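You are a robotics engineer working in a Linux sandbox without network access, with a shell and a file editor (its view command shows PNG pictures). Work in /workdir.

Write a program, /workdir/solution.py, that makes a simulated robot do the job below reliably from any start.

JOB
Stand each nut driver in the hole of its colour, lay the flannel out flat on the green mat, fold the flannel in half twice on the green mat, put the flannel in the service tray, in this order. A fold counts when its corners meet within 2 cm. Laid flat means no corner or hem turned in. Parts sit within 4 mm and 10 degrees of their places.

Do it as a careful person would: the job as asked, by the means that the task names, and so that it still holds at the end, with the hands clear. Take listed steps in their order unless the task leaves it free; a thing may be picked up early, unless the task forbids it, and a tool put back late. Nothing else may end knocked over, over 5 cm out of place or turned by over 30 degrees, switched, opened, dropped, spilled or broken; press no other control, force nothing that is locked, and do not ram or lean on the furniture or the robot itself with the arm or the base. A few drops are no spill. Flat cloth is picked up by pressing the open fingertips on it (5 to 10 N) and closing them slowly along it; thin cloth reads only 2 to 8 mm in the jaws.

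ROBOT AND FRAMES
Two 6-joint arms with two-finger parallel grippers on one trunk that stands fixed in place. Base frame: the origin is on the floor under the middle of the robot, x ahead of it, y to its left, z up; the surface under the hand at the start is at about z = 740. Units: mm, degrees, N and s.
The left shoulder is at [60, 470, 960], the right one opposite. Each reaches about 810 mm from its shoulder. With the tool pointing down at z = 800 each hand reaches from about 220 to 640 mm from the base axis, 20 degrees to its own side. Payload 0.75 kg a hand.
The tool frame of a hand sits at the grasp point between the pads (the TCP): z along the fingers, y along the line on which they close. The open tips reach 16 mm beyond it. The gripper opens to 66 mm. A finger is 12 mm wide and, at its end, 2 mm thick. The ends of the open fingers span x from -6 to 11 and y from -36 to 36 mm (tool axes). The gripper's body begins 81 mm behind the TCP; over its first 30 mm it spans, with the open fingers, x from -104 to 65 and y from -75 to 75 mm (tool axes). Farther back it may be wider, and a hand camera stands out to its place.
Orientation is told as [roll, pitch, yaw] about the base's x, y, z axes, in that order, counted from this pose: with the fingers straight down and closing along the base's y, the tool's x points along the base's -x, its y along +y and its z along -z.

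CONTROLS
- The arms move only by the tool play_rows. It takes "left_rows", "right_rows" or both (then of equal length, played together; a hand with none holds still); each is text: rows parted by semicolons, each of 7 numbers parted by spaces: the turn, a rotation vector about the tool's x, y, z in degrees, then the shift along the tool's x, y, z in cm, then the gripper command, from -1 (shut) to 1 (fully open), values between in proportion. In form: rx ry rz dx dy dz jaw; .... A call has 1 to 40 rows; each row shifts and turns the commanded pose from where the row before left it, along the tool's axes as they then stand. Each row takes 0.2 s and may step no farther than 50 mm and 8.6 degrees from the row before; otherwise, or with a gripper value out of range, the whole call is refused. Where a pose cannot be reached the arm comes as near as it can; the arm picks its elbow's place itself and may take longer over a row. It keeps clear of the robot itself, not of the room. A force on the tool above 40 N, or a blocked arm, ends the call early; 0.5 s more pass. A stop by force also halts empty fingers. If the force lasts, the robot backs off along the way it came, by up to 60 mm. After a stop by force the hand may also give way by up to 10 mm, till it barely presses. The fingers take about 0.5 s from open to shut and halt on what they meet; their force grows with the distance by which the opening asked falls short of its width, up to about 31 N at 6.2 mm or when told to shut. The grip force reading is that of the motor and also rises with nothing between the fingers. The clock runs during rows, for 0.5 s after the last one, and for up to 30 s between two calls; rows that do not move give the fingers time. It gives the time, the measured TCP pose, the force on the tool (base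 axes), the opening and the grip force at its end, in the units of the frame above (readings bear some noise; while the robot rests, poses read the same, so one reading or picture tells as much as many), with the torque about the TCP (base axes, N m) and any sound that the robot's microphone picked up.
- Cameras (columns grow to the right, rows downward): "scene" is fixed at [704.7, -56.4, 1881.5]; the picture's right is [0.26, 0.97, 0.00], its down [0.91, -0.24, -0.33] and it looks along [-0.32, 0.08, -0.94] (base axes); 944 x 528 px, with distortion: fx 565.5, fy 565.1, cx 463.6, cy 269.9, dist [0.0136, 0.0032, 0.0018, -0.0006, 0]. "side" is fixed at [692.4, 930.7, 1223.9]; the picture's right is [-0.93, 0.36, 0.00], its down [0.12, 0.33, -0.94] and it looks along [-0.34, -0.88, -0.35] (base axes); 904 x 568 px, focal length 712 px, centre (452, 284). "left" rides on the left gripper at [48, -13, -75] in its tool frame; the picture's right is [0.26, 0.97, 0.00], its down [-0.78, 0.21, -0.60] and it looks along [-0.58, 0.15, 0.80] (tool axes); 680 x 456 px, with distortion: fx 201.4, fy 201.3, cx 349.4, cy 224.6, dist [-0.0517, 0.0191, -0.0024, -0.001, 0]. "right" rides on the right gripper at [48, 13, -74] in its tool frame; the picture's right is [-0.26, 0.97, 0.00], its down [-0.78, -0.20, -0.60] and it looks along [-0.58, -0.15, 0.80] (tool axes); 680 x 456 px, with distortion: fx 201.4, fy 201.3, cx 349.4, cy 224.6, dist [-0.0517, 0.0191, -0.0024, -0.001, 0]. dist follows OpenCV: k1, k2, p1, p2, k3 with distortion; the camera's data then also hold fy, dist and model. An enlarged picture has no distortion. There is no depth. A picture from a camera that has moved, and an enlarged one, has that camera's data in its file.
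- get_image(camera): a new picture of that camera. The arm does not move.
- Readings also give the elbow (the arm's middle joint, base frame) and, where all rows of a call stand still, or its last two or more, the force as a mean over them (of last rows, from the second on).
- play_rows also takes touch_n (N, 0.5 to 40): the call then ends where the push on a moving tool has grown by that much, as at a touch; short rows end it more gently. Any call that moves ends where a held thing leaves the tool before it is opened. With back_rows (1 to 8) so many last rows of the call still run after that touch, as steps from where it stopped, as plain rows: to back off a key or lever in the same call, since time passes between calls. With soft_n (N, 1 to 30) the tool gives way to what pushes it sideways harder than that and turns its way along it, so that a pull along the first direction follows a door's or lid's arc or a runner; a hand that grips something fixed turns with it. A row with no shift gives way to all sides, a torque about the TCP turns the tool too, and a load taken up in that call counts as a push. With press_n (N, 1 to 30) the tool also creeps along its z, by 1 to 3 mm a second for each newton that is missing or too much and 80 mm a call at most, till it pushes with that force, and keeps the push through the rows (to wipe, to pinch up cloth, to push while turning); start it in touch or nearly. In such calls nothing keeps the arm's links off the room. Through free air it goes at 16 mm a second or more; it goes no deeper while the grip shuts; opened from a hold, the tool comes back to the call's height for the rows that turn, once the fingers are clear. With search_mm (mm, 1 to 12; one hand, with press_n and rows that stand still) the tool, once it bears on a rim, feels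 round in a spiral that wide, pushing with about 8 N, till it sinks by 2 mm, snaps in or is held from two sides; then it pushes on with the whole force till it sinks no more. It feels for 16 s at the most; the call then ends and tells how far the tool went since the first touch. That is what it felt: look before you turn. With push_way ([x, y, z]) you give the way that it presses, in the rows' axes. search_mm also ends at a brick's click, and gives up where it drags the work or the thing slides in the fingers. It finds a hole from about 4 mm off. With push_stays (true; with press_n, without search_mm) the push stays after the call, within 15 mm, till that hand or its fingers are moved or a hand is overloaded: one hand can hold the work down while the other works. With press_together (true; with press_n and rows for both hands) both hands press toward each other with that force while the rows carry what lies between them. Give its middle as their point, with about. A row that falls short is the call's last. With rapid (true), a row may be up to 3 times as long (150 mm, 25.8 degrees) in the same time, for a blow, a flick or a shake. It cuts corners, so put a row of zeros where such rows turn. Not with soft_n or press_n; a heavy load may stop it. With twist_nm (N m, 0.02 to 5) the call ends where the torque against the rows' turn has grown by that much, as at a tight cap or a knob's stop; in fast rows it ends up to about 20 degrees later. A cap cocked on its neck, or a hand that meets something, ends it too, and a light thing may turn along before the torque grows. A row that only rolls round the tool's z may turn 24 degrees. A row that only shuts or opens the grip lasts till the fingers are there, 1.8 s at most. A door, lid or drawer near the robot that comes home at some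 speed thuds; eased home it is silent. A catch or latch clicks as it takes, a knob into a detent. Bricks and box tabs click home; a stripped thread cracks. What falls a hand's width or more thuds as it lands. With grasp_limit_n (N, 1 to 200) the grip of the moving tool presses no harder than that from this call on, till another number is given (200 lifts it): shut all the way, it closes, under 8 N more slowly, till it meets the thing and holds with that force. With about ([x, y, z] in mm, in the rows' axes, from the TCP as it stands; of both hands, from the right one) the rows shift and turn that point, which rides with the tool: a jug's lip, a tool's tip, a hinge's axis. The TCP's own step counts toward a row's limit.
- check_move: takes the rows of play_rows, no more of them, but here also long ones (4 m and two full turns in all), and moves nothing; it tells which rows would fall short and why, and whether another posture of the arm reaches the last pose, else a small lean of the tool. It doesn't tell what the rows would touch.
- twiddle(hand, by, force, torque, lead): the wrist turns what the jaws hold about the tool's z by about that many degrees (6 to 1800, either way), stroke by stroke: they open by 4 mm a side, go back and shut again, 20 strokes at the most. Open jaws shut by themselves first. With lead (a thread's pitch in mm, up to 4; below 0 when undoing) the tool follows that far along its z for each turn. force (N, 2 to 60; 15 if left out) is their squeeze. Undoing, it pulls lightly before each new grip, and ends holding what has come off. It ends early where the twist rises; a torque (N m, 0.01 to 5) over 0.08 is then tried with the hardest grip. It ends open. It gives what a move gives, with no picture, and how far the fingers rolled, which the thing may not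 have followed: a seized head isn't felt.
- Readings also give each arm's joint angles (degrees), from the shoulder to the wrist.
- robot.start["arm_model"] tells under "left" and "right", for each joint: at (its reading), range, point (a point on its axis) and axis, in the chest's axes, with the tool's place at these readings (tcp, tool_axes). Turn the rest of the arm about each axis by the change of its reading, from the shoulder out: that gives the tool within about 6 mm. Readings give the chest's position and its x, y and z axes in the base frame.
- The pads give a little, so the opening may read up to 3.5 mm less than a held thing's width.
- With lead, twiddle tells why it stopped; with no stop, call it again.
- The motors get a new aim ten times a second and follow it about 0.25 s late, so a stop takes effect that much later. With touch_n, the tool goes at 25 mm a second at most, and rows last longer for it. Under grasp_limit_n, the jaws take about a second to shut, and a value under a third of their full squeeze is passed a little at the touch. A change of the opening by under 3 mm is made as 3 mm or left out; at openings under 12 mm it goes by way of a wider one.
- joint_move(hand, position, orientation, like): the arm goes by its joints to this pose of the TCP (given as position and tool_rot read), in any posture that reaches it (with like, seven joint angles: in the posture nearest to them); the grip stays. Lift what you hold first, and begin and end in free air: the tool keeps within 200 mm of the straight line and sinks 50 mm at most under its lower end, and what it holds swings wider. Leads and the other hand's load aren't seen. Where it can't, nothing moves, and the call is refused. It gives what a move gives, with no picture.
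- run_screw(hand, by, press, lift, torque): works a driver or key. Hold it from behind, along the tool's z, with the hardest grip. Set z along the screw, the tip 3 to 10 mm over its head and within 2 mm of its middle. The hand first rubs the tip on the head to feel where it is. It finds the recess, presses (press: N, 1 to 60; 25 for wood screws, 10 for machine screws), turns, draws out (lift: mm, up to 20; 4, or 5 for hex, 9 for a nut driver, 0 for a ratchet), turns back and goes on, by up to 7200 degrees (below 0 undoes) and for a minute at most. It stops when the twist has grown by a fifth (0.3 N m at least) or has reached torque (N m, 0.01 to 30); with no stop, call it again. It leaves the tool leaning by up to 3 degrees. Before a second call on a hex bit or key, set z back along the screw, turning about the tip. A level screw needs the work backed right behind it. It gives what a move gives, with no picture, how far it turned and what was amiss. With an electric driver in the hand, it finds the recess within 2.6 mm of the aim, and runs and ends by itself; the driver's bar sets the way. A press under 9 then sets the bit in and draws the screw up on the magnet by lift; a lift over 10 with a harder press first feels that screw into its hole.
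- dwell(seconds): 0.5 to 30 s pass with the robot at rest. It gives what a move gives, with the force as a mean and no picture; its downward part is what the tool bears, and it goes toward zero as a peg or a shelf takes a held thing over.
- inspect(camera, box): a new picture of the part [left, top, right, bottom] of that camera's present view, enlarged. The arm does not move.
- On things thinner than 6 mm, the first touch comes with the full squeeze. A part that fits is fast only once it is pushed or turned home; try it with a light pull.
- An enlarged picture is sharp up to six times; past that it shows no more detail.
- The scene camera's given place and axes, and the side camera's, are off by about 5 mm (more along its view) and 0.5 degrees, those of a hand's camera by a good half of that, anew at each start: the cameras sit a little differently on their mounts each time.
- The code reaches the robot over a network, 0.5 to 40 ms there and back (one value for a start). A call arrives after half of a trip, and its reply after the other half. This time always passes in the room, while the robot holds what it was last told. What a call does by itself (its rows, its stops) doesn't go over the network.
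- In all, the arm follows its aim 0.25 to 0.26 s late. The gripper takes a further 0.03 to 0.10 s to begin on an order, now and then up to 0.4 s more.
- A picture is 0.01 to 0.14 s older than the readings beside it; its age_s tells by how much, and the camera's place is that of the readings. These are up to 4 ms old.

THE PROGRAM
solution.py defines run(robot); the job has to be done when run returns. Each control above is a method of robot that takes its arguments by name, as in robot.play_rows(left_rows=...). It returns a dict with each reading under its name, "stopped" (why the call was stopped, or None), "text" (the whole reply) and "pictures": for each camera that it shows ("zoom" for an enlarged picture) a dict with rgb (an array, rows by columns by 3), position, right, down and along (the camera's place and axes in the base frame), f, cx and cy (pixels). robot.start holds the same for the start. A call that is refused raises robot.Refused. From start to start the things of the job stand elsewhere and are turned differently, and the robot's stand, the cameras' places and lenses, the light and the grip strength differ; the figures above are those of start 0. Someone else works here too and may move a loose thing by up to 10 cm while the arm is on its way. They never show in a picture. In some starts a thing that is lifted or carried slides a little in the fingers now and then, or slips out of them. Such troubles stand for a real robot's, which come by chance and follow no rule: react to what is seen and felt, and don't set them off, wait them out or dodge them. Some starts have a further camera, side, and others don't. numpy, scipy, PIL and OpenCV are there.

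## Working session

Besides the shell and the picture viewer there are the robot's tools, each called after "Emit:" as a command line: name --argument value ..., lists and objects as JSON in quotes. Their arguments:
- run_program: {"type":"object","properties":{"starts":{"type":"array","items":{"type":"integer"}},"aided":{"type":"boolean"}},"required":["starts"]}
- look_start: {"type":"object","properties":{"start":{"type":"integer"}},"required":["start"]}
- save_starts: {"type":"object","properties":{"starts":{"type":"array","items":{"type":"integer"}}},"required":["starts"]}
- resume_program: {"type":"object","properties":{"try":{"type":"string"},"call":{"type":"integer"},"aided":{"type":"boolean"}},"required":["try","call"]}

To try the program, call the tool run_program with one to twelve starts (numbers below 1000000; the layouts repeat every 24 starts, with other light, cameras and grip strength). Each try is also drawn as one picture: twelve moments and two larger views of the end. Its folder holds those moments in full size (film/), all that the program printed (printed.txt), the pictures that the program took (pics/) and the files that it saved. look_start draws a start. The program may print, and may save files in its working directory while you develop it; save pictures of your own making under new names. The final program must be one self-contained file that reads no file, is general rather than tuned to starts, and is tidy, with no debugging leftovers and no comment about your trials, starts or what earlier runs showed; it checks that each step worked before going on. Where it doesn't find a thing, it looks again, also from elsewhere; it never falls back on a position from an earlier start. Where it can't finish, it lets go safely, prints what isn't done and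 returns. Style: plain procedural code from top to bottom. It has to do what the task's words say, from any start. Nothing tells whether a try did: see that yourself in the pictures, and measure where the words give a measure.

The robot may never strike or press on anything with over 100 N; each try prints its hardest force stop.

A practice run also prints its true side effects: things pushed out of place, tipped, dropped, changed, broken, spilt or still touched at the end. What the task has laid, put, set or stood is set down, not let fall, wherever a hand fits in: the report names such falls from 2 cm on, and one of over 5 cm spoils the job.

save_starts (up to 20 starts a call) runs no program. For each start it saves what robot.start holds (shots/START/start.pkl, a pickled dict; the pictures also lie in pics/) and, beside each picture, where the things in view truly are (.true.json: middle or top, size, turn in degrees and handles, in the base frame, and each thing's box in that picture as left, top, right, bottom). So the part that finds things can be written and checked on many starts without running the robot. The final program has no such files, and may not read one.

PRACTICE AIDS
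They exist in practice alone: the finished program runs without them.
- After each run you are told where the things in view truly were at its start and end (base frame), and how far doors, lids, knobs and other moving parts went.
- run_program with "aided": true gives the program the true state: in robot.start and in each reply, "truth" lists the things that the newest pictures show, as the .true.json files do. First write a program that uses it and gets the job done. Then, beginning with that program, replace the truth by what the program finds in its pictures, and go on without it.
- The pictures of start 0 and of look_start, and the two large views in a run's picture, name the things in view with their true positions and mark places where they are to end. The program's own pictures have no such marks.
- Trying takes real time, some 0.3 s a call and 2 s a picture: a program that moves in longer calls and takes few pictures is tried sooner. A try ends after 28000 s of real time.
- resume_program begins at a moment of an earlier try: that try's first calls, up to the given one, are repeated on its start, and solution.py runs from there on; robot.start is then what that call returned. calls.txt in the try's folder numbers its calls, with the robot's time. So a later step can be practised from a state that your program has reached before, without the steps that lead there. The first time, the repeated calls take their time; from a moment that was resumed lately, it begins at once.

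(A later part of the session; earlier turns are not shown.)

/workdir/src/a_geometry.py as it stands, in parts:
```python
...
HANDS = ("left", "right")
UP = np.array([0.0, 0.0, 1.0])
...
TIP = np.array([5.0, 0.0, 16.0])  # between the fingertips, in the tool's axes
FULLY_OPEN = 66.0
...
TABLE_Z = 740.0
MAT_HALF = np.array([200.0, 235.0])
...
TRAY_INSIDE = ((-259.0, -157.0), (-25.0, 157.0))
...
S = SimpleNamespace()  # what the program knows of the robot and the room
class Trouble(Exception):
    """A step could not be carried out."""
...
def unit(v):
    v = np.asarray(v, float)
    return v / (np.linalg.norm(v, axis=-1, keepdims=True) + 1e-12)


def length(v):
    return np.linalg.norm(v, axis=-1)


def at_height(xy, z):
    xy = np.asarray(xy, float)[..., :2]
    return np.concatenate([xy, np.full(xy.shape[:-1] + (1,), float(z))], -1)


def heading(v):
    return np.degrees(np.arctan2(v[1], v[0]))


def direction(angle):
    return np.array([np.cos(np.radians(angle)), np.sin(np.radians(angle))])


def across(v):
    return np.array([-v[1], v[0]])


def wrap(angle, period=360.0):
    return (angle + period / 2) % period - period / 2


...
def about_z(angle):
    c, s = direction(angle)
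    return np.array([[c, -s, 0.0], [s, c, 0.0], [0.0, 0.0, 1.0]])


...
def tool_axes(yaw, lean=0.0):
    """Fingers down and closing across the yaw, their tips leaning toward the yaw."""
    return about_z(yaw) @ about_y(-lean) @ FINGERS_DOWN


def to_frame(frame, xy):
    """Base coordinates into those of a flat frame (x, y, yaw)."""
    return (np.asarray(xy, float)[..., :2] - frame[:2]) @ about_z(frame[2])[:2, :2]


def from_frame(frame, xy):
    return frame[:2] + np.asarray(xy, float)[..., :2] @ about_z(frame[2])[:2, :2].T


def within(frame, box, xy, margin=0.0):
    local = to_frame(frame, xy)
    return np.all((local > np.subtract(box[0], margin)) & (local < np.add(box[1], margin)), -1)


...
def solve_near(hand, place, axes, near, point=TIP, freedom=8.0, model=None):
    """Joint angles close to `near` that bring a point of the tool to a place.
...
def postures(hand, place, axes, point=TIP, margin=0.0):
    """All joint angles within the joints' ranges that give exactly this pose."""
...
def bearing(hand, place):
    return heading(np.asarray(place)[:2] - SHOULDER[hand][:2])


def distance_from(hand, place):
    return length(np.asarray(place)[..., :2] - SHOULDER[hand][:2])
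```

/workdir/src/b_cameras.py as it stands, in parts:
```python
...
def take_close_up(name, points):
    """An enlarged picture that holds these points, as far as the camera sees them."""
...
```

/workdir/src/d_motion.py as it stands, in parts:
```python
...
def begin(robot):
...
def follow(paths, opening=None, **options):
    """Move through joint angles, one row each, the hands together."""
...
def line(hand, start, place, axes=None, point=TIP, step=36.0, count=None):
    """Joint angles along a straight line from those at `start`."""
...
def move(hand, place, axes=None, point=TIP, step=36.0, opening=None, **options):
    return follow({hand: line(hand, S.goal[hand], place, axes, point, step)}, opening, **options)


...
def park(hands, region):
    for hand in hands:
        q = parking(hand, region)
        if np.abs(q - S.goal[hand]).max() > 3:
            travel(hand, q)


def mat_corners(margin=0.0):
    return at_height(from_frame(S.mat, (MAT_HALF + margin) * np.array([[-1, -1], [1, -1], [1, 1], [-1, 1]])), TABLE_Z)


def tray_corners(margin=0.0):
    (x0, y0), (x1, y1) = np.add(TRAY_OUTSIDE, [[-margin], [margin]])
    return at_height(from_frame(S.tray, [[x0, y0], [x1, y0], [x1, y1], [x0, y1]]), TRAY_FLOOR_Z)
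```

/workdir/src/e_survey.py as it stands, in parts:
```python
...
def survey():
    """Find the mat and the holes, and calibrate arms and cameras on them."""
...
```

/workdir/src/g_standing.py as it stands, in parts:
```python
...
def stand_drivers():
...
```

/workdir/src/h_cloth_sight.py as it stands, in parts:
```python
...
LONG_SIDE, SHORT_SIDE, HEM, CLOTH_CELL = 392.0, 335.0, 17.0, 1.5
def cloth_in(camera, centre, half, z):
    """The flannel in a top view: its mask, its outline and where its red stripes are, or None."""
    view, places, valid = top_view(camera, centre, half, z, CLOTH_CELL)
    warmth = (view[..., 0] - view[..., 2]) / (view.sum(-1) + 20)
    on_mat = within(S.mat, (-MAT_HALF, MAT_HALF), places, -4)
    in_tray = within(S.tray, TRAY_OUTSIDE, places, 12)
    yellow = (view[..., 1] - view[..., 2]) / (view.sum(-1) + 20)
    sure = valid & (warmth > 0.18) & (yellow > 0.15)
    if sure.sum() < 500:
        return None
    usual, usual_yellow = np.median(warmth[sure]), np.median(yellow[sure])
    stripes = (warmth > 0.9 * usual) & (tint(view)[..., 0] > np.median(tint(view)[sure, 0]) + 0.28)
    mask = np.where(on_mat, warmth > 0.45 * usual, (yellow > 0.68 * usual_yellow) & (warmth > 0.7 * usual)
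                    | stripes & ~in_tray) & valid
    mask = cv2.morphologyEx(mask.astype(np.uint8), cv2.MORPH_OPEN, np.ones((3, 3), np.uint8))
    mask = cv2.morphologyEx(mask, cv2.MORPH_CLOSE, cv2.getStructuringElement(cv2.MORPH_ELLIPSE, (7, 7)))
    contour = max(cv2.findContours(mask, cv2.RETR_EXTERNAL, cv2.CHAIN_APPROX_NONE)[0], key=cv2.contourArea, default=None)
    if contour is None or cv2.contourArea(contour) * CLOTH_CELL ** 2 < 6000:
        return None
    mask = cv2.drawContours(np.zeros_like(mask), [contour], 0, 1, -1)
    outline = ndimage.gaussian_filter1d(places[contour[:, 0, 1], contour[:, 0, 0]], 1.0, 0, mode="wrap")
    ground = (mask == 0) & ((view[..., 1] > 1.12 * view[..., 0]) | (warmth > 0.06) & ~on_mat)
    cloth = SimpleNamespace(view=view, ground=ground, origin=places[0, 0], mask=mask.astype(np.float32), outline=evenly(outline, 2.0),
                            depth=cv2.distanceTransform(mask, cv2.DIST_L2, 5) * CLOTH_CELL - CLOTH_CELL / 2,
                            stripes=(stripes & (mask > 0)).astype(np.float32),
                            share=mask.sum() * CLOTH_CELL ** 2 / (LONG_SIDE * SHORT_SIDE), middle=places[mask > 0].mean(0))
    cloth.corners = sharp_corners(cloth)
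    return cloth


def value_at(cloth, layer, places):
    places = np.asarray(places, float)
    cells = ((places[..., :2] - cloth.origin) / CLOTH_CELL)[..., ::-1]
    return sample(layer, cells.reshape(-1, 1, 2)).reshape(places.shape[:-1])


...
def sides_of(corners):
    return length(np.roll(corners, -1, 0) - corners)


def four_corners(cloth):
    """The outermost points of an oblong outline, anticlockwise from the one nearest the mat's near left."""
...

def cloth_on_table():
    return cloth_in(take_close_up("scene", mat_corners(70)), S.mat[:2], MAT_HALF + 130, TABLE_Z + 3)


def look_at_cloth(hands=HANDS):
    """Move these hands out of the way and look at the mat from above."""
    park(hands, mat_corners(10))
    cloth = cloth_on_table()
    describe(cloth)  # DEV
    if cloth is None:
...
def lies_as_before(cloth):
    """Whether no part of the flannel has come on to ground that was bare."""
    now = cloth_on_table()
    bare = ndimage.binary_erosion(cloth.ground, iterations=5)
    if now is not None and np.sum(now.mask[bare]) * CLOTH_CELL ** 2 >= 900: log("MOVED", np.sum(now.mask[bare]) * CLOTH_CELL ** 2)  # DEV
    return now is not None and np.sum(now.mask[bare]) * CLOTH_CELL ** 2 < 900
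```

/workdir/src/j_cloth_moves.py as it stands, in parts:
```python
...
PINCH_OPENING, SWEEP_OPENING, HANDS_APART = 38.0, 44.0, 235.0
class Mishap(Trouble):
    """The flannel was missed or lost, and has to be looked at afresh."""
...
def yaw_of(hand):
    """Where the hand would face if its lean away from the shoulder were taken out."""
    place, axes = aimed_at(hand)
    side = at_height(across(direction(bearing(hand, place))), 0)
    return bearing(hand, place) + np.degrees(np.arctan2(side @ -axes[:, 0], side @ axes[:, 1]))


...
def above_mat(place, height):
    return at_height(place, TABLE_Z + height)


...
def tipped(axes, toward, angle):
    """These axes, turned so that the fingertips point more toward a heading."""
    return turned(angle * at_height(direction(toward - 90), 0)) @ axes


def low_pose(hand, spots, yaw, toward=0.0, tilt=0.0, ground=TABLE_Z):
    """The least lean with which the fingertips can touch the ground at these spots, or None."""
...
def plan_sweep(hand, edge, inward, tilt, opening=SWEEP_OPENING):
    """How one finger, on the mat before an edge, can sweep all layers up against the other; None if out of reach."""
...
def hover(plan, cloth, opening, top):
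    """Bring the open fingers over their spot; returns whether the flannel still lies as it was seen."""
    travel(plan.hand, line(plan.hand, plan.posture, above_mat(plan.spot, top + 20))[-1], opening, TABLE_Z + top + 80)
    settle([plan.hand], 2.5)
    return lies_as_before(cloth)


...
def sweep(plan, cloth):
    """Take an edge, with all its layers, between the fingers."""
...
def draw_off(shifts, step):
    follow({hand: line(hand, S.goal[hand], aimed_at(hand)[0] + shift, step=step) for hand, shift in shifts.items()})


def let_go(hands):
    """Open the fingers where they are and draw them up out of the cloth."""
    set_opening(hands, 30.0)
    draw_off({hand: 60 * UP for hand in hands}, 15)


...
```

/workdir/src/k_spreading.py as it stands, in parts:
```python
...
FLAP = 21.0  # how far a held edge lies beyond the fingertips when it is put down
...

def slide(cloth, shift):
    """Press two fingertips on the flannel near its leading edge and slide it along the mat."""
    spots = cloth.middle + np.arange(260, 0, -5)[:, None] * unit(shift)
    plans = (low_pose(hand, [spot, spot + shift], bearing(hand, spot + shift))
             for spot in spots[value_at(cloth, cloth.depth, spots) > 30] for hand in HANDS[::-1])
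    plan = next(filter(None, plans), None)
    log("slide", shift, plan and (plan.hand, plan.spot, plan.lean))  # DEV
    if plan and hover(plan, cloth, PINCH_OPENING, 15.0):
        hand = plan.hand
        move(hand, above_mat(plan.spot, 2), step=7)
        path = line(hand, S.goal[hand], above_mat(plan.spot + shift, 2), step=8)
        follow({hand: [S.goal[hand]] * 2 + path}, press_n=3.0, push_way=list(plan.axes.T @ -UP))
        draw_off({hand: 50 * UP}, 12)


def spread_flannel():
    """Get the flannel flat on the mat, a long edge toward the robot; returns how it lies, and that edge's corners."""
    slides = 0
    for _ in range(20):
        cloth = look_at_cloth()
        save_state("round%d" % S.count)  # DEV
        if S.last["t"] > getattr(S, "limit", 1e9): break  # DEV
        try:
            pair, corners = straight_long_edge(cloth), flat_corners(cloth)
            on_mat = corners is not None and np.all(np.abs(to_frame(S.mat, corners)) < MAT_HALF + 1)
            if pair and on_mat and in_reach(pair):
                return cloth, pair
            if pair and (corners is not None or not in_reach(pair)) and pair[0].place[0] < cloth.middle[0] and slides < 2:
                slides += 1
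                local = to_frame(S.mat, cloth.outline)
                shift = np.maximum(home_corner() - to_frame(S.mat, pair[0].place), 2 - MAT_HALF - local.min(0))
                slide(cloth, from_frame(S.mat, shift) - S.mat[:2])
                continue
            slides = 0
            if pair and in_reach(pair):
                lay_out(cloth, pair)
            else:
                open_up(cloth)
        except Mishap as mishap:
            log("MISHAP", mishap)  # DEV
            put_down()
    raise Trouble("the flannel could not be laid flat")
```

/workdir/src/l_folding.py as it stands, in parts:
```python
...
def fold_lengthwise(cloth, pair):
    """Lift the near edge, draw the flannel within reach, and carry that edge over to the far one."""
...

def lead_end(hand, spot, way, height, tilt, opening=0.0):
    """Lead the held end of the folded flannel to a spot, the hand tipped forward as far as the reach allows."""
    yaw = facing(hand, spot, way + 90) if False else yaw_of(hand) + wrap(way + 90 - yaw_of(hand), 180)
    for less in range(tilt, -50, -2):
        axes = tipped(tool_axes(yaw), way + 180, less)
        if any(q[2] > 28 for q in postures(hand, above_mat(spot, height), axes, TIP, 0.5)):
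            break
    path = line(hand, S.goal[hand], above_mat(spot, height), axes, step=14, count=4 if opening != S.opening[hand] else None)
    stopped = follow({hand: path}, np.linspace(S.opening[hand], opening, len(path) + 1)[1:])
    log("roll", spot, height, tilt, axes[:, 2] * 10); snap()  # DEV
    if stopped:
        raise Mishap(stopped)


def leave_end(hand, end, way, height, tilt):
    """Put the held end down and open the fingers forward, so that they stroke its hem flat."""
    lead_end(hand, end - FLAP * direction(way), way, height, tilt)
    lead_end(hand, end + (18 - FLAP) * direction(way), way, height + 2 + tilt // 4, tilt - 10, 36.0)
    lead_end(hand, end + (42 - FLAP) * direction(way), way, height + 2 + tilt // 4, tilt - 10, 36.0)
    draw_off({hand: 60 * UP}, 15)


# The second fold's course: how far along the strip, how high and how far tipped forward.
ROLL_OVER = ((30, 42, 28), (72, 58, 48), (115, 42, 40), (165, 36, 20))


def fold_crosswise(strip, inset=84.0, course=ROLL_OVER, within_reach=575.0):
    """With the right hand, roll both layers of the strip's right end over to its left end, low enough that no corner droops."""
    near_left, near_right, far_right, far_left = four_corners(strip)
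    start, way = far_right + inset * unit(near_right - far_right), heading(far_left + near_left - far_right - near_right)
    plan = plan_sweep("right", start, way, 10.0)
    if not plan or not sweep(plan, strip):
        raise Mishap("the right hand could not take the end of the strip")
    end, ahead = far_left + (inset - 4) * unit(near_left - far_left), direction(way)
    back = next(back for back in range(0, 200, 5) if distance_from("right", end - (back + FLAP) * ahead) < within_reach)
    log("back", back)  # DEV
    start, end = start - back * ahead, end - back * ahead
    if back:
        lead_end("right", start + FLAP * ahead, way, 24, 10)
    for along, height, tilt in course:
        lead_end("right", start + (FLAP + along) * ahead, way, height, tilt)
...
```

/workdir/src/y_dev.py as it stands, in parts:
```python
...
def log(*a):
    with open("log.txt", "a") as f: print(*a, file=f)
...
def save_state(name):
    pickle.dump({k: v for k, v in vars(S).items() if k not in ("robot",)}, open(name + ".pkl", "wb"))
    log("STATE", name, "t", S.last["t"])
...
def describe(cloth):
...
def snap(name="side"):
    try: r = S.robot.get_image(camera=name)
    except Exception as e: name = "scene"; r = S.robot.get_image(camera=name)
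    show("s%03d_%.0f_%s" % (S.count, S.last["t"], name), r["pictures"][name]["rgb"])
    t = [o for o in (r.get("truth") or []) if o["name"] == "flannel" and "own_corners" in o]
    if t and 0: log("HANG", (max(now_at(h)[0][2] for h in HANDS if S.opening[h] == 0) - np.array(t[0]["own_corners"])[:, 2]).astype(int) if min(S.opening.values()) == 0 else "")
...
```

View /workdir/dev/v.jpg

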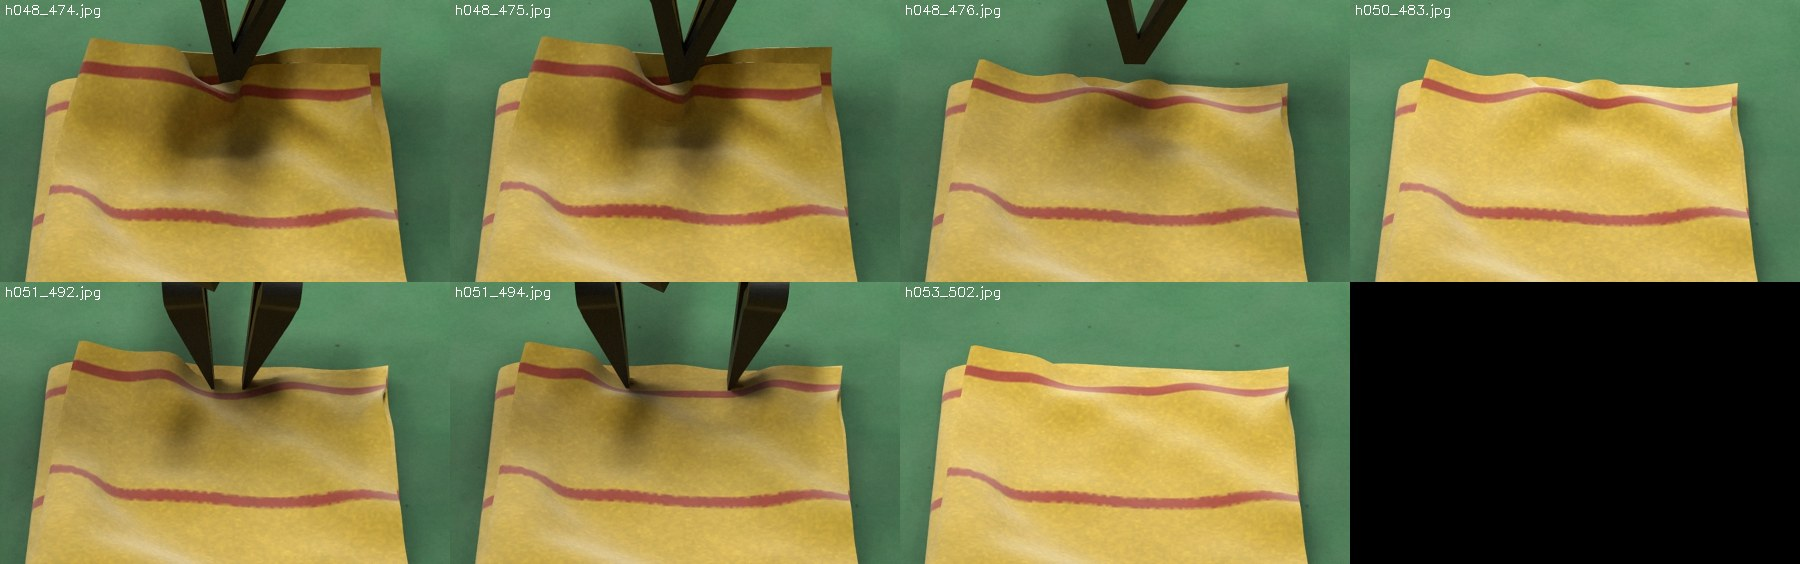

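```bash
cd /workdir
cat src/g_standing.py; grep -al "MOVED" runs/*/log.txt
```

```text
def look_for_drivers():
    """Look from above for all drivers that don't stand yet."""
    park(HANDS, tray_corners(60))
    camera = take_close_up("scene", tray_corners(30))
    S.lying = {colour: find_driver(camera, colour, from_frame(S.tray, [-130, 0]), 190)
               for colour in COLOURS if colour not in S.standing}
    log("lying", {c: d and np.r_[d.middle, d.heading] for c, d in S.lying.items()})  # DEV


def search_driver(colour):
    """Look for a lying driver in the tray and round it, from above and then with the hands."""
    look_for_drivers()
    driver = S.lying[colour]
    for x, y in ((0, 0), (0, -1), (1, 0), (0, 1), (1, -1), (1, 1)):
        centre = from_frame(S.tray, [-130 + 220 * x, 220 * y])
        driver = driver or find_driver(take_close_up("scene", square_round(centre, 220, TABLE_Z)), colour, centre, 150)
    for x, y in ((-170, 0), (-170, -90), (-170, 90), (-80, 0), (-80, -90), (-80, 90), (-130, -230), (80, 0)):
        centre = from_frame(S.tray, [x, y])
        hand = min(HANDS, key=lambda hand: distance_from(hand, centre))
        options = postures(hand, at_height(centre, 900), tool_axes(bearing(hand, centre), -5), margin=2)
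        if options and not driver:
            park([other_hand(hand)], mat_corners())
            travel(hand, max(options, key=lambda q: q[4]), FULLY_OPEN)
            driver = find_driver(take_picture(hand), colour, centre, 110)
    return driver


def pick_up_driver(colour):
    """Grip a driver by its handle and lift it; returns the grip, or None."""
    driver = S.lying.get(colour)
    for _ in range(4):
        driver = driver or search_driver(colour)
        grip = driver and plan_grip(driver, colour)
        if not grip:
            return None
        hand, axes = grip.hand, tool_axes(driver.heading + grip.roll, grip.lean)
        park([other_hand(hand)], mat_corners())
        above = grip_place(driver) + 65 * UP + at_height(20 * unit(axes[:2, 0]), 0)
        travel(hand, line(hand, grip.posture, above, point=grip.point)[-1], FULLY_OPEN, 835)
        camera = take_picture(hand)
        expected, driver = driver, find_driver(camera, colour, driver.middle, 40)
        log("look", colour, expected, driver and np.r_[driver.middle - expected.middle, driver.heading])  # DEV
        if driver and length(driver.middle - expected.middle) < 12 and abs(wrap(driver.heading - expected.heading)) < 10:
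            break
    else:
        return None
    S.lying[colour] = None
    place, axes = grip_place(driver), tool_axes(driver.heading + grip.roll, grip.lean)
    move(hand, place + 28 * UP, axes, grip.point, 12, 38.0)
    settle([hand], 2.0, grip.point)
    move(hand, place, axes, grip.point, 5, touch_n=14)
    if now_at(hand, grip.point)[0][2] < place[2] + 7:
        set_opening([hand], 0.0, 1)
        set_opening([hand], 0.0, 2)
    place, axes = now_at(hand, TCP)
    grip.way = axes.T @ at_height(direction(driver.heading), 0)
    grip.tip = axes.T @ (driver.middle - place) + (DRIVER_LENGTH - HANDLE_LENGTH / 2) * grip.way
    grip.way[1] = grip.tip[1] = 0.0
    S.held = dict(vars(grip), colour=colour)  # DEV
    if not holds_driver(hand):
        set_opening([hand], 38.0)
    move(hand, aimed_at(hand)[0] + 50 * UP, step=15)
    anchor(hand)
    return grip if holds_driver(hand) else None


def holds_driver(hand):
    return 16 < width(hand) < 27


def carry_driver(grip, end):
    """Swing a held driver to a posture; returns whether it is there and still held."""
    load = [grip.tip, grip.tip - DRIVER_LENGTH * grip.way]
    for _ in range(3):
        stopped = follow({grip.hand: swing(grip.hand, S.goal[grip.hand], end, load, 12, 30)})
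        if not stopped or not holds_driver(grip.hand):
            break
        move(grip.hand, aimed_at(grip.hand)[0] + 30 * UP, step=15)
        anchor(grip.hand)
    return not stopped and holds_driver(grip.hand)


def lay_driver(colour, grip):
    """Set a held driver down in the tray, to be gripped afresh."""
    hand, low = grip.hand, laying_posture(grip, free_slot(colour))
    low = grip.posture if low is None else low
    place, axes = tool_pose(hand, low, grip.point)
    if carry_driver(grip, line(hand, low, place + 55 * UP, point=grip.point)[-1]):
        move(hand, place + 25 * UP, axes, grip.point, 10)
        move(hand, place + 2 * UP, axes, grip.point, 5, touch_n=14)
    set_opening([hand], 38.0)
    move(hand, aimed_at(hand)[0] + 50 * UP, step=15)


def lower_onto(hand, place, axes, tip):
    """Come down to a place with every joint from the same side each time, so that misses repeat."""
    high = line(hand, S.goal[hand], place + 11 * UP, axes, tip, 12)
    end = solve_near(hand, place, axes, high[-1], tip)
    back = high[-1] - end
    back = np.where(back < -0.05, -1, 1) * np.maximum(np.abs(back), 0.35)
    return follow({hand: high + [end + share * back for share in (1, 1, 0.7, 0.4, 0.15, 0)]})


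def enter_hole(grip, hole, axes):
    """Bring the socket over a hole by sight and try it; returns whether it went in."""
    hand, aim, tries = grip.hand, hole.copy(), 0
    for look in range(10):
        lower_onto(hand, at_height(aim, RAIL_Z + 4), axes, grip.tip)
        camera = take_close_up(hand, square_round(hole, 26, RAIL_Z))
        seen = holds_driver(hand) and find_socket(camera, hole)
        if not seen:
            return False
        ray = unit(at_height(seen[1], RAIL_Z) - camera["position"])
        miss = seen[0] - meet_level(camera["position"], ray, now_at(hand, grip.tip)[0][2])[:2]
        log("socket", "hole", seen[0] - hole, "miss", miss, "tip", now_at(hand, grip.tip)[0] - at_height(hole, RAIL_Z), S.size)  # DEV
        if length(miss) > 0.8 + 0.1 * look:
            aim = aim + 0.85 * miss
            if length(aim - hole) > 13:
                return False
            continue
        move(hand, at_height(aim, RAIL_Z - 13), axes, grip.tip, 4)
        height = now_at(hand, grip.tip)[0][2] - RAIL_Z
        log("tried", height, now_at(hand, grip.tip)[0] - aimed_at(hand, grip.tip)[0])  # DEV
        if height < -9.5:
            return True
        take_close_up(hand, square_round(hole, 26, RAIL_Z))  # DEV
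        grip.tip, tries = grip.tip + 0.6 * (height + 1) * grip.way, tries + 1
        if tries == 3:
            break
    return False


def stand_driver(colour, grip):
    """Stand a held driver in its hole and let go; returns whether it was let go in the hole."""
    hand, hole = grip.hand, S.holes[colour]
    plan = plan_standing(hand, hole, grip.tip, grip.way, S.goal[hand])
    if plan is None:
        return False
    axes, before = tool_pose(hand, plan[1])[1], at_height(hole - 50 * direction(S.tray[2]), RAIL_Z + 35)
    if not carry_driver(grip, line(hand, plan[1], before, axes, grip.tip)[-1]):
        return False
    move(hand, at_height(hole, RAIL_Z + 22), axes, grip.tip, 12)
    if enter_hole(grip, hole, axes):
        move(hand, at_height(aimed_at(hand, grip.tip)[0], RAIL_Z - HOLE_DEPTH + 3), axes, grip.tip, 6)
        tip = now_at(hand, grip.tip)[0]
        log("deep", tip - at_height(hole, RAIL_Z), tip - aimed_at(hand, grip.tip)[0])  # DEV
        take_close_up(hand, square_round(hole, 30, RAIL_Z))  # DEV
        if tip[2] < RAIL_Z - HOLE_DEPTH + 14 and length(tip - aimed_at(hand, grip.tip)[0]) < 11:
            set_opening([hand], 40.0)
            move(hand, aimed_at(hand)[0] - 55 * axes[:, 2], step=15)
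            S.standing.add(colour)
            return True
    move(hand, at_height(aimed_at(hand, grip.tip)[0], RAIL_Z + 30), axes, grip.tip, 8)
    anchor(hand)
    move(hand, before, axes, grip.tip, 12)
    return False


def stand_drivers():
    look_for_drivers()
    for _ in range(5):
        for colour in COLOURS:
            grip = colour not in S.standing and pick_up_driver(colour)
            if grip and not (grip.stands and stand_driver(colour, grip)):
                log("FAILED", colour, width(grip.hand))  # DEV
                if holds_driver(grip.hand):
                    lay_driver(colour, grip)
                look_for_drivers()
        if len(S.standing) == len(COLOURS):
            return
```

```bash
cd /workdir; cat src/f_drivers.py; cat dev/build.py
```

```text
# ---------------------------------------------------------------- the nut drivers

HANDLE_LENGTH, DRIVER_LENGTH, AXIS_HEIGHT = 76.0, 126.0, 10.3
GRIP_TO_TIP, HOLE_RADIUS, HOLE_DEPTH = 98.0, 6.5, 48.0
# The hue of each handle, its tolerance and the least strength of the colour.
HUES = {"red": (-4, 24, 0.5), "orange": (-50, 20, 0.56), "yellow": (-86, 17, 0.5),
        "green": (-138, 30, 0.28), "blue": (122, 35, 0.28)}


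def appearance(rgb):
    """Tint with a little of the brightness, so that shadows count less than colours."""
    return np.concatenate([tint(rgb), 0.4 * np.log(rgb.mean(-1, keepdims=True) + 8)], -1)


def looks_like(look, ground, colour):
    strength = length(look[..., :2])
    if colour == "black":
        darker = ground[..., 2] - look[..., 2]
        return (strength < 0.18 + 0.8 * np.clip(darker, 0, 0.3)) & (darker > 0.08) & (ground[..., 2] > 1.6)
    hue, tolerance, least = HUES[colour]
    return ((np.abs(wrap(np.degrees(np.arctan2(look[..., 1], look[..., 0])) - hue)) < tolerance)
            & (strength > least) & ((look - ground)[..., :2] @ direction(hue) > 0.18) & (look[..., 2] > 1.6))


def ground_at(xy):
    return TRAY_FLOOR_Z if within(S.tray, TRAY_INSIDE, xy) else TABLE_Z


def handle_guesses(camera, colour, centre, half, z):
    """Where a bar of a handle's size and colour stands out: a list of (score, place, heading)."""
    view, places, _ = top_view(camera, centre, half + 50, z, 2.0)
    look, size, guesses = appearance(view), view.shape[:2], []
    for angle in np.arange(0.0, 180.0, 10.0):
        turn = cv2.getRotationMatrix2D(((size[0] - 1) / 2,) * 2, -angle, 1.0)
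        level = cv2.warpAffine(look, turn, size, borderMode=cv2.BORDER_REPLICATE)
        strip, patch = cv2.blur(level, (1, 27)), cv2.blur(level, (9, 3))
        facets = [np.roll(strip, 4 * side, 1) for side in (1, -1)]
        flanks = [np.roll(strip, 9 * side, 1) for side in (1, -1)]
        contrasts = [length(facet - flank) for facet, flank in zip(facets, flanks)]
        contrasts += [1.5 * length(np.roll(patch, 16 * end, 0) - np.roll(patch, 23 * end, 0)) for end in (1, -1)]
        score = (np.min(contrasts, 0) + 0.2 * np.mean(contrasts, 0)) * looks_like(sum(facets) / 2, sum(flanks) / 2, colour)
        for _ in range(4):
            i, j = np.unravel_index(score.argmax(), size)
            offset = about_z(angle)[:2, :2] @ (2.0 * np.array([i, j]) - size[0] + 1)
            guesses.append((score[i, j], centre[:2] + offset, angle))
            score[max(i - 20, 0):i + 21, max(j - 8, 0):j + 9] = 0
    kept = []
    for guess in sorted(guesses, key=lambda guess: -guess[0]):
        if guess[0] > 0.1 and all(length(guess[1] - other[1]) > 25 for other in kept):
            kept.append(guess)
    return kept


def handle_edge(camera, starts, way, steps, z):
    """How far from these points a handle ends, coming from outside along the steps."""
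    points = at_height(starts[:, None] + steps[:, None] * way, z)
    profile = appearance(sample(camera["rgb"].astype(np.float32), project(camera, points)).mean(0))
    change = length(profile - profile[:5].mean(0))
    k = max(1, np.argmax(change > 0.5 * change.max()))
    return np.interp(0.5 * change.max(), change[k - 1:k + 1], steps[k - 1:k + 1])


def find_driver(camera, colour, centre, half):
    """A lying driver: the middle of its handle and the heading of its shaft, or None."""
    z = ground_at(centre) + AXIS_HEIGHT
    found = []
    for score, middle, angle in handle_guesses(camera, colour, np.asarray(centre, float), half, z):
        for _ in range(3):
            way = direction(angle)
            sides = np.array([[handle_edge(camera, middle + (end * np.arange(6.0, 24, 2))[:, None] * way,
                                           side * across(way), np.arange(22, 3, -0.5), z) for side in (1, -1)]
                              for end in (1, -1)])
            ends = [handle_edge(camera, middle + np.array([[-8], [-7], [7], [8]]) * across(way), end * way,
                                np.arange(53, 24, -0.5), z) for end in (1, -1)]
            aside = (sides[:, 0] - sides[:, 1]) / 2
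            middle = middle + aside.mean() * across(way) + (ends[0] - ends[1]) / 2 * way
            angle += np.degrees((aside[0] - aside[1]) / 28)
        # Seen at a slant, the thickness of a handle adds to each of its ends.
        offset, height = (middle - camera["position"][:2]) @ way, camera["position"][2] - z
        excess = 6.0 * np.abs(offset + np.array([40, -40])) / height
        middle, ends = middle - (excess[0] - excess[1]) / 2 * way, ends - excess
        shafts = [shaft_contrast(camera, middle, angle + turn, z) for turn in (0, 180)]
        facets, flanks = (appearance(lengthwise(camera, middle, angle, np.arange(-26.0, 18, 2), np.array(lanes), z)).mean((0, 1))
                          for lanes in ([-9.0, -7.5, 7.5, 9.0], [-19.0, 19.0]))
        if S.debug: S.debug(colour, middle, angle, sides.sum(1), sum(ends), aside, shafts, facets, flanks)  # DEV
        if (16 < sides.sum(1).min() and 20.5 < sides.sum(1).max() < 30 and np.ptp(sides.sum(1)) < 6.5 and 68 < sum(ends) < 84
                and np.abs(aside).max() < 1.0 and max(shafts) > 0.1 and looks_like(facets, flanks, colour)):
            level = ground_at(middle) + AXIS_HEIGHT
            middle = meet_level(camera["position"], unit(at_height(middle, z) - camera["position"]), level)
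            score *= min(max(shafts) - min(shafts), 0.2) * (3 if level > TRAY_FLOOR_Z + AXIS_HEIGHT - 1 else 1)
            found.append(SimpleNamespace(score=score, middle=middle,
                                         heading=wrap(angle if shafts[0] > shafts[1] else angle + 180)))
    return max(found, key=lambda driver: driver.score, default=None)


def lengthwise(camera, middle, angle, along, aside, z):
    """The colours on a grid that lies along a heading."""
    way = direction(angle)
    points = at_height(middle + along[:, None, None] * way + aside[:, None] * across(way), z)
    return sample(camera["rgb"].astype(np.float32), project(camera, points))


def shaft_contrast(camera, middle, angle, z):
    """How much a thin grey rod stands out from the ground beyond this end of a handle."""
    strip = appearance(lengthwise(camera, middle, angle, np.arange(50.0, 82, 2), np.arange(-10.0, 11), z))
    rod = strip[:, 6:15]
    stands_out = np.minimum(length(rod - strip[:, :2].mean(1, keepdims=True)),
                            length(rod - strip[:, -2:].mean(1, keepdims=True)))
    return np.percentile((stands_out * (length(rod[..., :2]) < 0.45)).max(1), 30)


def find_socket(camera, hole):
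    """From the dark crescent of a hole: its middle, and where the socket's end is seen on the rail."""
    cell = 0.2
    view, places, _ = top_view(camera, hole, 22, RAIL_Z, cell)
    level, radius = np.log(view @ [0.15, 0.35, 0.5] + 5), length(places - hole)
    ring, darkest = np.median(level[(radius > 9) & (radius < 14)]), np.percentile(level[radius < 9], 1)
    if ring - darkest < 0.4:
        return None
    dark = np.clip(0.5 + 4 * (0.42 - (level - darkest) / (ring - darkest)), 0, 1).astype(np.float32)
    grid = np.stack(np.mgrid[-70:71, -70:71], -1) * cell
    rim = length(grid) - HOLE_RADIUS
    kernel = np.where(rim < 0, 1.0, -1.5) * (np.abs(rim) < 1.0)
    middle = places.reshape(-1, 2)[(cv2.filter2D(dark, -1, kernel) * (radius < 6)).argmax()]
    covered = ((1 - 2 * dark) * (length(places - middle) < HOLE_RADIUS - 0.3)).astype(np.float32)
    slant = (middle - camera["position"][:2]) / (camera["position"][2] - RAIL_Z)
    up_shaft = grid @ slant / (slant @ slant)
    best = (4.0, middle + 11 * unit(slant))
    for size in np.arange(3.9, 5.7, 0.25):
        shape = ((length(grid - up_shaft.clip(0, 14)[..., None] * slant) < size)
                 | (length(grid - up_shaft.clip(0)[..., None] * slant) < 3.3))
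        score = cv2.filter2D(covered, -1, shape.astype(np.float32), borderType=cv2.BORDER_CONSTANT) * cell ** 2
        if score.max() > best[0]:
            best = (score.max(), places.reshape(-1, 2)[score.argmax()])
            S.size = size  # DEV
    return middle, best[1]


def grip_geometry(lean):
    """For fingers that touch the ground at this lean: the gripped point and the shaft's way, in the tool."""
    way = np.array([-np.cos(np.radians(lean)), 0, np.sin(np.radians(lean))])
    down = np.array([way[2], 0, -way[0]])
    return np.array([5.0 + np.clip(lean / 6, -4, 4), 0, 16.0]) - (AXIS_HEIGHT - 1.0) * down - 4.0 * way, way


def upright_axes(way, yaw):
    """The tool's axes that hold a shaft straight down, with the fingers pointing toward the yaw."""
    lean = np.degrees(np.arctan2(-way[0], way[2]))
    return tool_axes(yaw, lean) @ about_z(180)


def posture_cost(q):
    near_end = np.maximum(0, 12 - np.minimum(q - JOINT_LOW, JOINT_HIGH - q))
    return near_end.sum() + max(0, 16 - abs(q[4]))


def plan_standing(hand, hole, tip, way, start):
    """The best posture with the shaft's tip just over a hole: (cost, posture), or None."""
    plans = []
    for turn in range(-30, 31, 5):
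        axes = upright_axes(way, S.tray[2] + turn)
        before = at_height(hole - 50 * direction(S.tray[2]), RAIL_Z + 35)
        for q in postures(hand, at_height(hole, RAIL_Z + 12), axes, tip, 2):
            ends = [p for place in (before, at_height(hole, TRAY_FLOOR_Z))
                    for p in postures(hand, place, axes, tip, 2) if np.abs(p - q).max() < 60]
            if len(ends) == 2:
                cost = max(posture_cost(p) for p in ends + [q]) + 0.15 * abs(turn)
                plans.append((cost + 0.02 * np.abs(q - start)[3:].sum(), q))
    return min(plans, key=lambda plan: plan[0], default=None)


def grip_place(driver):
    return driver.middle + at_height(direction(driver.heading), 0) * (DRIVER_LENGTH - GRIP_TO_TIP - HANDLE_LENGTH / 2)


def free_slot(colour):
    """Where in the tray a driver can lie, pointing at the rail, well away from the others."""
    slots = from_frame(S.tray, [[-166, y] for y in range(-115, 116, 23)])
    others = [driver.middle[:2] + along * direction(driver.heading) for name, driver in S.lying.items()
              if driver and name != colour for along in (-30, 10, 50, 85)]
    room = [min([length(other - slot - along * direction(S.tray[2])) for other in others for along in (-30, 10, 50, 85)]
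                + [70.0]) - 0.02 * length(slot - S.tray[:2]) for slot in slots]
    return SimpleNamespace(middle=at_height(slots[np.argmax(room)], TRAY_FLOOR_Z + AXIS_HEIGHT), heading=S.tray[2])


def grips(driver, leans, rolls):
    """The ways in which the hands can grip a lying driver."""
    for hand in HANDS:
        for lean in leans:
            for roll in rolls:
                point, way = grip_geometry(lean)
                axes = tool_axes(driver.heading + roll, lean)
                for q in postures(hand, grip_place(driver), axes, point, 1):
                    yield SimpleNamespace(hand=hand, lean=lean, roll=roll, point=point, posture=q,
                                          way=way * (-1 if roll else 1),
                                          cost=0.5 * posture_cost(q) + 0.02 * distance_from(hand, driver.middle))


def plan_grip(driver, colour):
    """The best grip for standing a driver in its hole or, failing that, for laying it handier."""
    plans = []
    for grip in grips(driver, (26, 22, 30, 34, 18), [0]):
        standing = plan_standing(grip.hand, S.holes[colour], grip.point + GRIP_TO_TIP * grip.way, grip.way, grip.posture)
        if standing:
            grip.cost, grip.stands = grip.cost + standing[0] + 0.4 * abs(grip.lean - 26), True
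            plans.append(grip)
    for grip in () if plans else grips(driver, (0, 15, -15, 30, -30, 42), [0, 180]):
        if laying_posture(grip, free_slot(colour)) is not None:
            grip.cost, grip.stands = grip.cost + 0.1 * abs(grip.lean), False
            plans.append(grip)
    return min(plans, key=lambda grip: grip.cost, default=None)


def laying_posture(grip, slot):
    for turn in (0, 20, -20, 45, -45):
        options = postures(grip.hand, grip_place(slot), tool_axes(slot.heading + grip.roll + turn, grip.lean), grip.point)
        if options:
            return nearest_posture(grip.hand, options)
    return None


import glob,sys,re
# build.py [main.py] -> dev build ; build.py final -> final build
final=len(sys.argv)>1 and sys.argv[1]=='final'
main='/workdir/src/z_run.py' if final or len(sys.argv)<2 else sys.argv[1]
out=''
for f in sorted(glob.glob('/workdir/src/[a-y]_*.py'))+[main]:
    t=open(f).read()
    if final:
        if t.startswith('#DEVFILE'): continue
        t=''.join(l for l in t.splitlines(True) if not l.rstrip().endswith('# DEV'))
    out+=t
out=out.rstrip()+'\n'
compile(out,'solution.py','exec'); open('/workdir/solution.py','w').write(out); print(len(out.splitlines()),'lines')
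```

```bash
cd /workdir; python3 - <<'E'
s=open('src/l_folding.py').read()
i=s.index("def lead_end")
s=s[:i]+'''def lead_end(hand, spot, way, height, tilt, opening=0.0):
    """Lead a held edge to a spot, the hand tipped forward along its way as far as the reach allows."""
    yaw = yaw_of(hand) + wrap(way + 90 - yaw_of(hand), 180)
    for less in range(tilt, -50, -2):
        axes = tipped(tool_axes(yaw), way + 180, less)
        if any(q[2] > 28 for q in postures(hand, above_mat(spot, height), axes, TIP, 0.5)):
            break
    path = line(hand, S.goal[hand], above_mat(spot, height), axes, step=14, count=4 if opening else None)
    stopped = follow({hand: path}, np.linspace(0, opening, len(path) + 1)[1:])
    log("roll", spot, height, tilt, axes[:, 2] * 10)  # DEV
    if stopped:
        raise Mishap(stopped)


def leave_end(hand, end, way, height):
    """Bring a held edge to just above its end, and open the fingers forward so that it falls that way."""
    lead_end(hand, end - (FLAP + 4) * direction(way), way, height, 20)
    snap()  # DEV
    lead_end(hand, end + 4 * direction(way), way, height + 8, 10, 64.0)
    draw_off({hand: 60 * UP}, 15)


def take_side(hand, cloth, place, inward, tilt, opening=SWEEP_OPENING):
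    """Take all layers of the folded flannel by one side; returns whether that worked."""
    plan = plan_sweep(hand, place, inward, tilt, opening)
    return bool(plan) and sweep(plan, cloth)


def strip_ends(strip):
    """The points on the right and left end of the once folded flannel that lie midway between its edges."""
    near_left, near_right, far_right, far_left = four_corners(strip)
    return (far + (SHORT_SIDE / 4 - 1) * unit(near - far) for near, far in ((near_right, far_right), (near_left, far_left)))


# The second fold's course: how far along the strip, how high and how far tipped forward.
ROLL_OVER = ((72, 58, 48), (115, 42, 40), (165, 36, 20))


def fold_crosswise():
    """With the right hand, roll both layers of the strip's right end over to its left end, so low that no corner droops."""
    for _ in range(4):
        strip = look_at_cloth()
        log("STRIP", sides_of(four_corners(strip))); save_state("fold1")  # DEV
        start, end = strip_ends(strip)
        way = heading(end - start)
        if take_side("right", strip, start, way, 10.0):
            break
    else:
        raise Mishap("the right hand could not take the end of the strip")
    ahead = direction(way)
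    back = next((back for back in range(0, 200, 5) if distance_from("right", end - (back + FLAP) * ahead) < 575), 200)
    log("back", back)  # DEV
    start, end = start + (FLAP - back) * ahead, end - back * ahead
    if back:
        lead_end("right", start, way, 24, 10)
    lead_end("right", start + 30 * ahead, way, 42, 28)
    strip = cloth_on_table()
    describe(strip)  # DEV
    seen = strip and list(strip_ends(strip))[1]
    log("end seen", seen - end)  # DEV
    if strip is None or length(seen - end) > 35:
        raise Mishap("the strip has not followed the hand")
    for along, height, tilt in ROLL_OVER:
        lead_end("right", start + along * ahead, way, height, tilt)
        snap()  # DEV
    lead_end("right", seen - (FLAP + 60) * ahead, way, 35, 20)
    leave_end("right", seen, way, 30)


'''
open('src/l_folding.py','w').write(s)
open('src/m_stowing.py','w').write('''# ---------------------------------------------------------------- putting the flannel in the tray
# Drawn along by its last fold, the flannel has no loose corner in front that could catch.

def last_fold(packet):
    """The middle of the side that lies opposite the striped hems, and the heading from those hems to it."""
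    corners = four_corners(packet)
    middles = (corners + np.roll(corners, -1, 0)) / 2
    striped = []
    for side, middle in enumerate(middles):
        inward = unit(middles[side - 2] - middle)
        band = middle + np.arange(-60, 61, 4)[:, None, None] * across(inward) + np.arange(12, 45, 2)[:, None] * inward
        striped.append(value_at(packet, packet.stripes, band).max(1).mean())
    side = np.argmax(striped)
    log("striped", np.array(striped) * 10)  # DEV
    return middles[side - 2], heading(middles[side - 2] - middles[side])


def turn_round(packet, turn):
    """Slide the folded flannel to a spot near the tray and turn it there under the right hand's fingertips."""
    spots = from_frame(S.mat, [[-66, y] for y in range(105, -100, -5)])
    shift = spots[np.argmax(distance_from("right", spots) < 570)] - packet.middle
    slide(packet, [packet.middle], shift, turn if distance_from("right", packet.middle) < 580 else 0.0)


def draw_into_tray(packet, fold, way):
    """Take the flannel by its fold, and draw it low over the tray's wall on to the floor."""
    lane = np.mean(TRAY_INSIDE, 0)[0] - 4
    hand = "left" if distance_from("left", fold) < 700 else "right"
    if take_side(hand, packet, fold, way + 180, 14.0, 52.0):
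        way, first = S.tray[2] + 90, to_frame(S.tray, fold)[1]
        lead_end(hand, fold + 10 * direction(way), way, 50, 20)
        for y in (min(first + 90, 20), 30):
            lead_end(hand, from_frame(S.tray, [lane, y]), way, 54, 20)
            snap()  # DEV
        leave_end(hand, from_frame(S.tray, [lane, 82]), way, 32)


def stow_flannel():
    for _ in range(8):
        packet = look_at_cloth(middle=from_frame(S.mat, [0, 200]))
        log("PACKET", sides_of(four_corners(packet))); save_state("packet%d" % S.count); snap()  # DEV
        if within(S.tray, TRAY_INSIDE, packet.outline, 3).all():
            return
        fold, way = last_fold(packet)
        turn = wrap(S.tray[2] + 90 - way)
        if abs(turn) > 25:
            turn_round(packet, 1.03 * turn)
        else:
            draw_into_tray(packet, fold, way)
    raise Trouble("the folded flannel could not be brought into the tray")


''')
s=open('src/k_spreading.py').read()
i=s.index("def slide("); j=s.index("def spread_flannel")
s=s[:i]+s[j:]
s=s.replace('''                slide(cloth, from_frame(S.mat, shift) - S.mat[:2])
''','''                shift = from_frame(S.mat, shift) - S.mat[:2]
                slide(cloth, cloth.middle + np.arange(260, 0, -5)[:, None] * unit(shift), shift)
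''')
open('src/k_spreading.py','w').write(s)
s=open('src/j_cloth_moves.py').read()
s=s.replace('''def let_go(hands):''','''def slide(cloth, spots, shift, turn=0.0):
    """Press both fingertips on the flannel at the first spot in reach, slide it along the mat, and then turn it."""
    spots = np.array(spots)[value_at(cloth, cloth.depth, spots) > 42]
    plans = (low_pose(hand, [spot, spot + shift], bearing(hand, spot + shift) - turn / 2) for spot in spots for hand in HANDS[::-1])
    plan = next(filter(None, plans), None)
    log("slide", shift, turn, plan and (plan.hand, plan.spot, plan.lean))  # DEV
    if plan and hover(plan, cloth, FULLY_OPEN, 25.0):
        hand, end = plan.hand, above_mat(plan.spot + shift, 4)
        move(hand, above_mat(plan.spot, 4), step=7)
        path = [S.goal[hand]] * 3 + line(hand, S.goal[hand], end, step=8)
        for angle in np.linspace(0, turn, int(abs(turn) / 6) + 1)[1:]:
            path.append(solve_near(hand, end, about_z(angle) @ plan.axes, path[-1]))
        follow({hand: path}, press_n=3.0, push_way=list(plan.axes.T @ -UP))
        draw_off({hand: 60 * UP}, 12)


def let_go(hands):''')
open('src/j_cloth_moves.py','w').write(s)
s=open('src/h_cloth_sight.py').read()
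s=s.replace('''def cloth_on_table():
    return cloth_in(take_close_up("scene", mat_corners(70)), S.mat[:2], MAT_HALF + 130, TABLE_Z + 3)


def look_at_cloth(hands=HANDS):
    """Move these hands out of the way and look at the mat from above."""
    park(hands, mat_corners(10))
    cloth = cloth_on_table()
''','''def cloth_on_table(middle=None):
    """The flannel as seen from above, in a field round the mat or round another middle."""
    middle = S.mat[:2] if middle is None else middle
    return cloth_in(take_close_up("scene", mat_corners(90) + at_height(middle - S.mat[:2], 0)), middle, MAT_HALF + 130, TABLE_Z + 3)


def look_at_cloth(hands=HANDS, middle=None):
    """Move these hands out of the way and look at the flannel from above."""
    park(hands, mat_corners(10) if middle is None else np.vstack([mat_corners(10), tray_corners()]))
    cloth = cloth_on_table(middle)
''')
s=s.replace("    now = cloth_on_table()\n","    now = cloth_on_table(cloth.centre)\n")
s=s.replace("cloth = SimpleNamespace(view=view, ground=ground, origin","cloth = SimpleNamespace(view=view, ground=ground, centre=centre, origin")
open('src/h_cloth_sight.py','w').write(s)
E
cat > dev/m5.py <<'E'
def run(robot):
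    begin(robot); survey(); save_state("surveyed")
    try:
        stand_drivers(); save_state("stood"); park(HANDS, tray_corners(60)); take_close_up("scene", tray_corners(90))
        S.limit = S.last["t"] + 330
        cloth, pair = spread_flannel(); save_state("flat"); print("flat at", S.last["t"])
        fold_lengthwise(cloth, pair); fold_crosswise(); stow_flannel(); print("done")
    except Exception as e:
        import traceback; log(traceback.format_exc()); print("EXC", repr(e)[:100])
E
python3 dev/build.py dev/m5.py
```

```text
2204 lines
```

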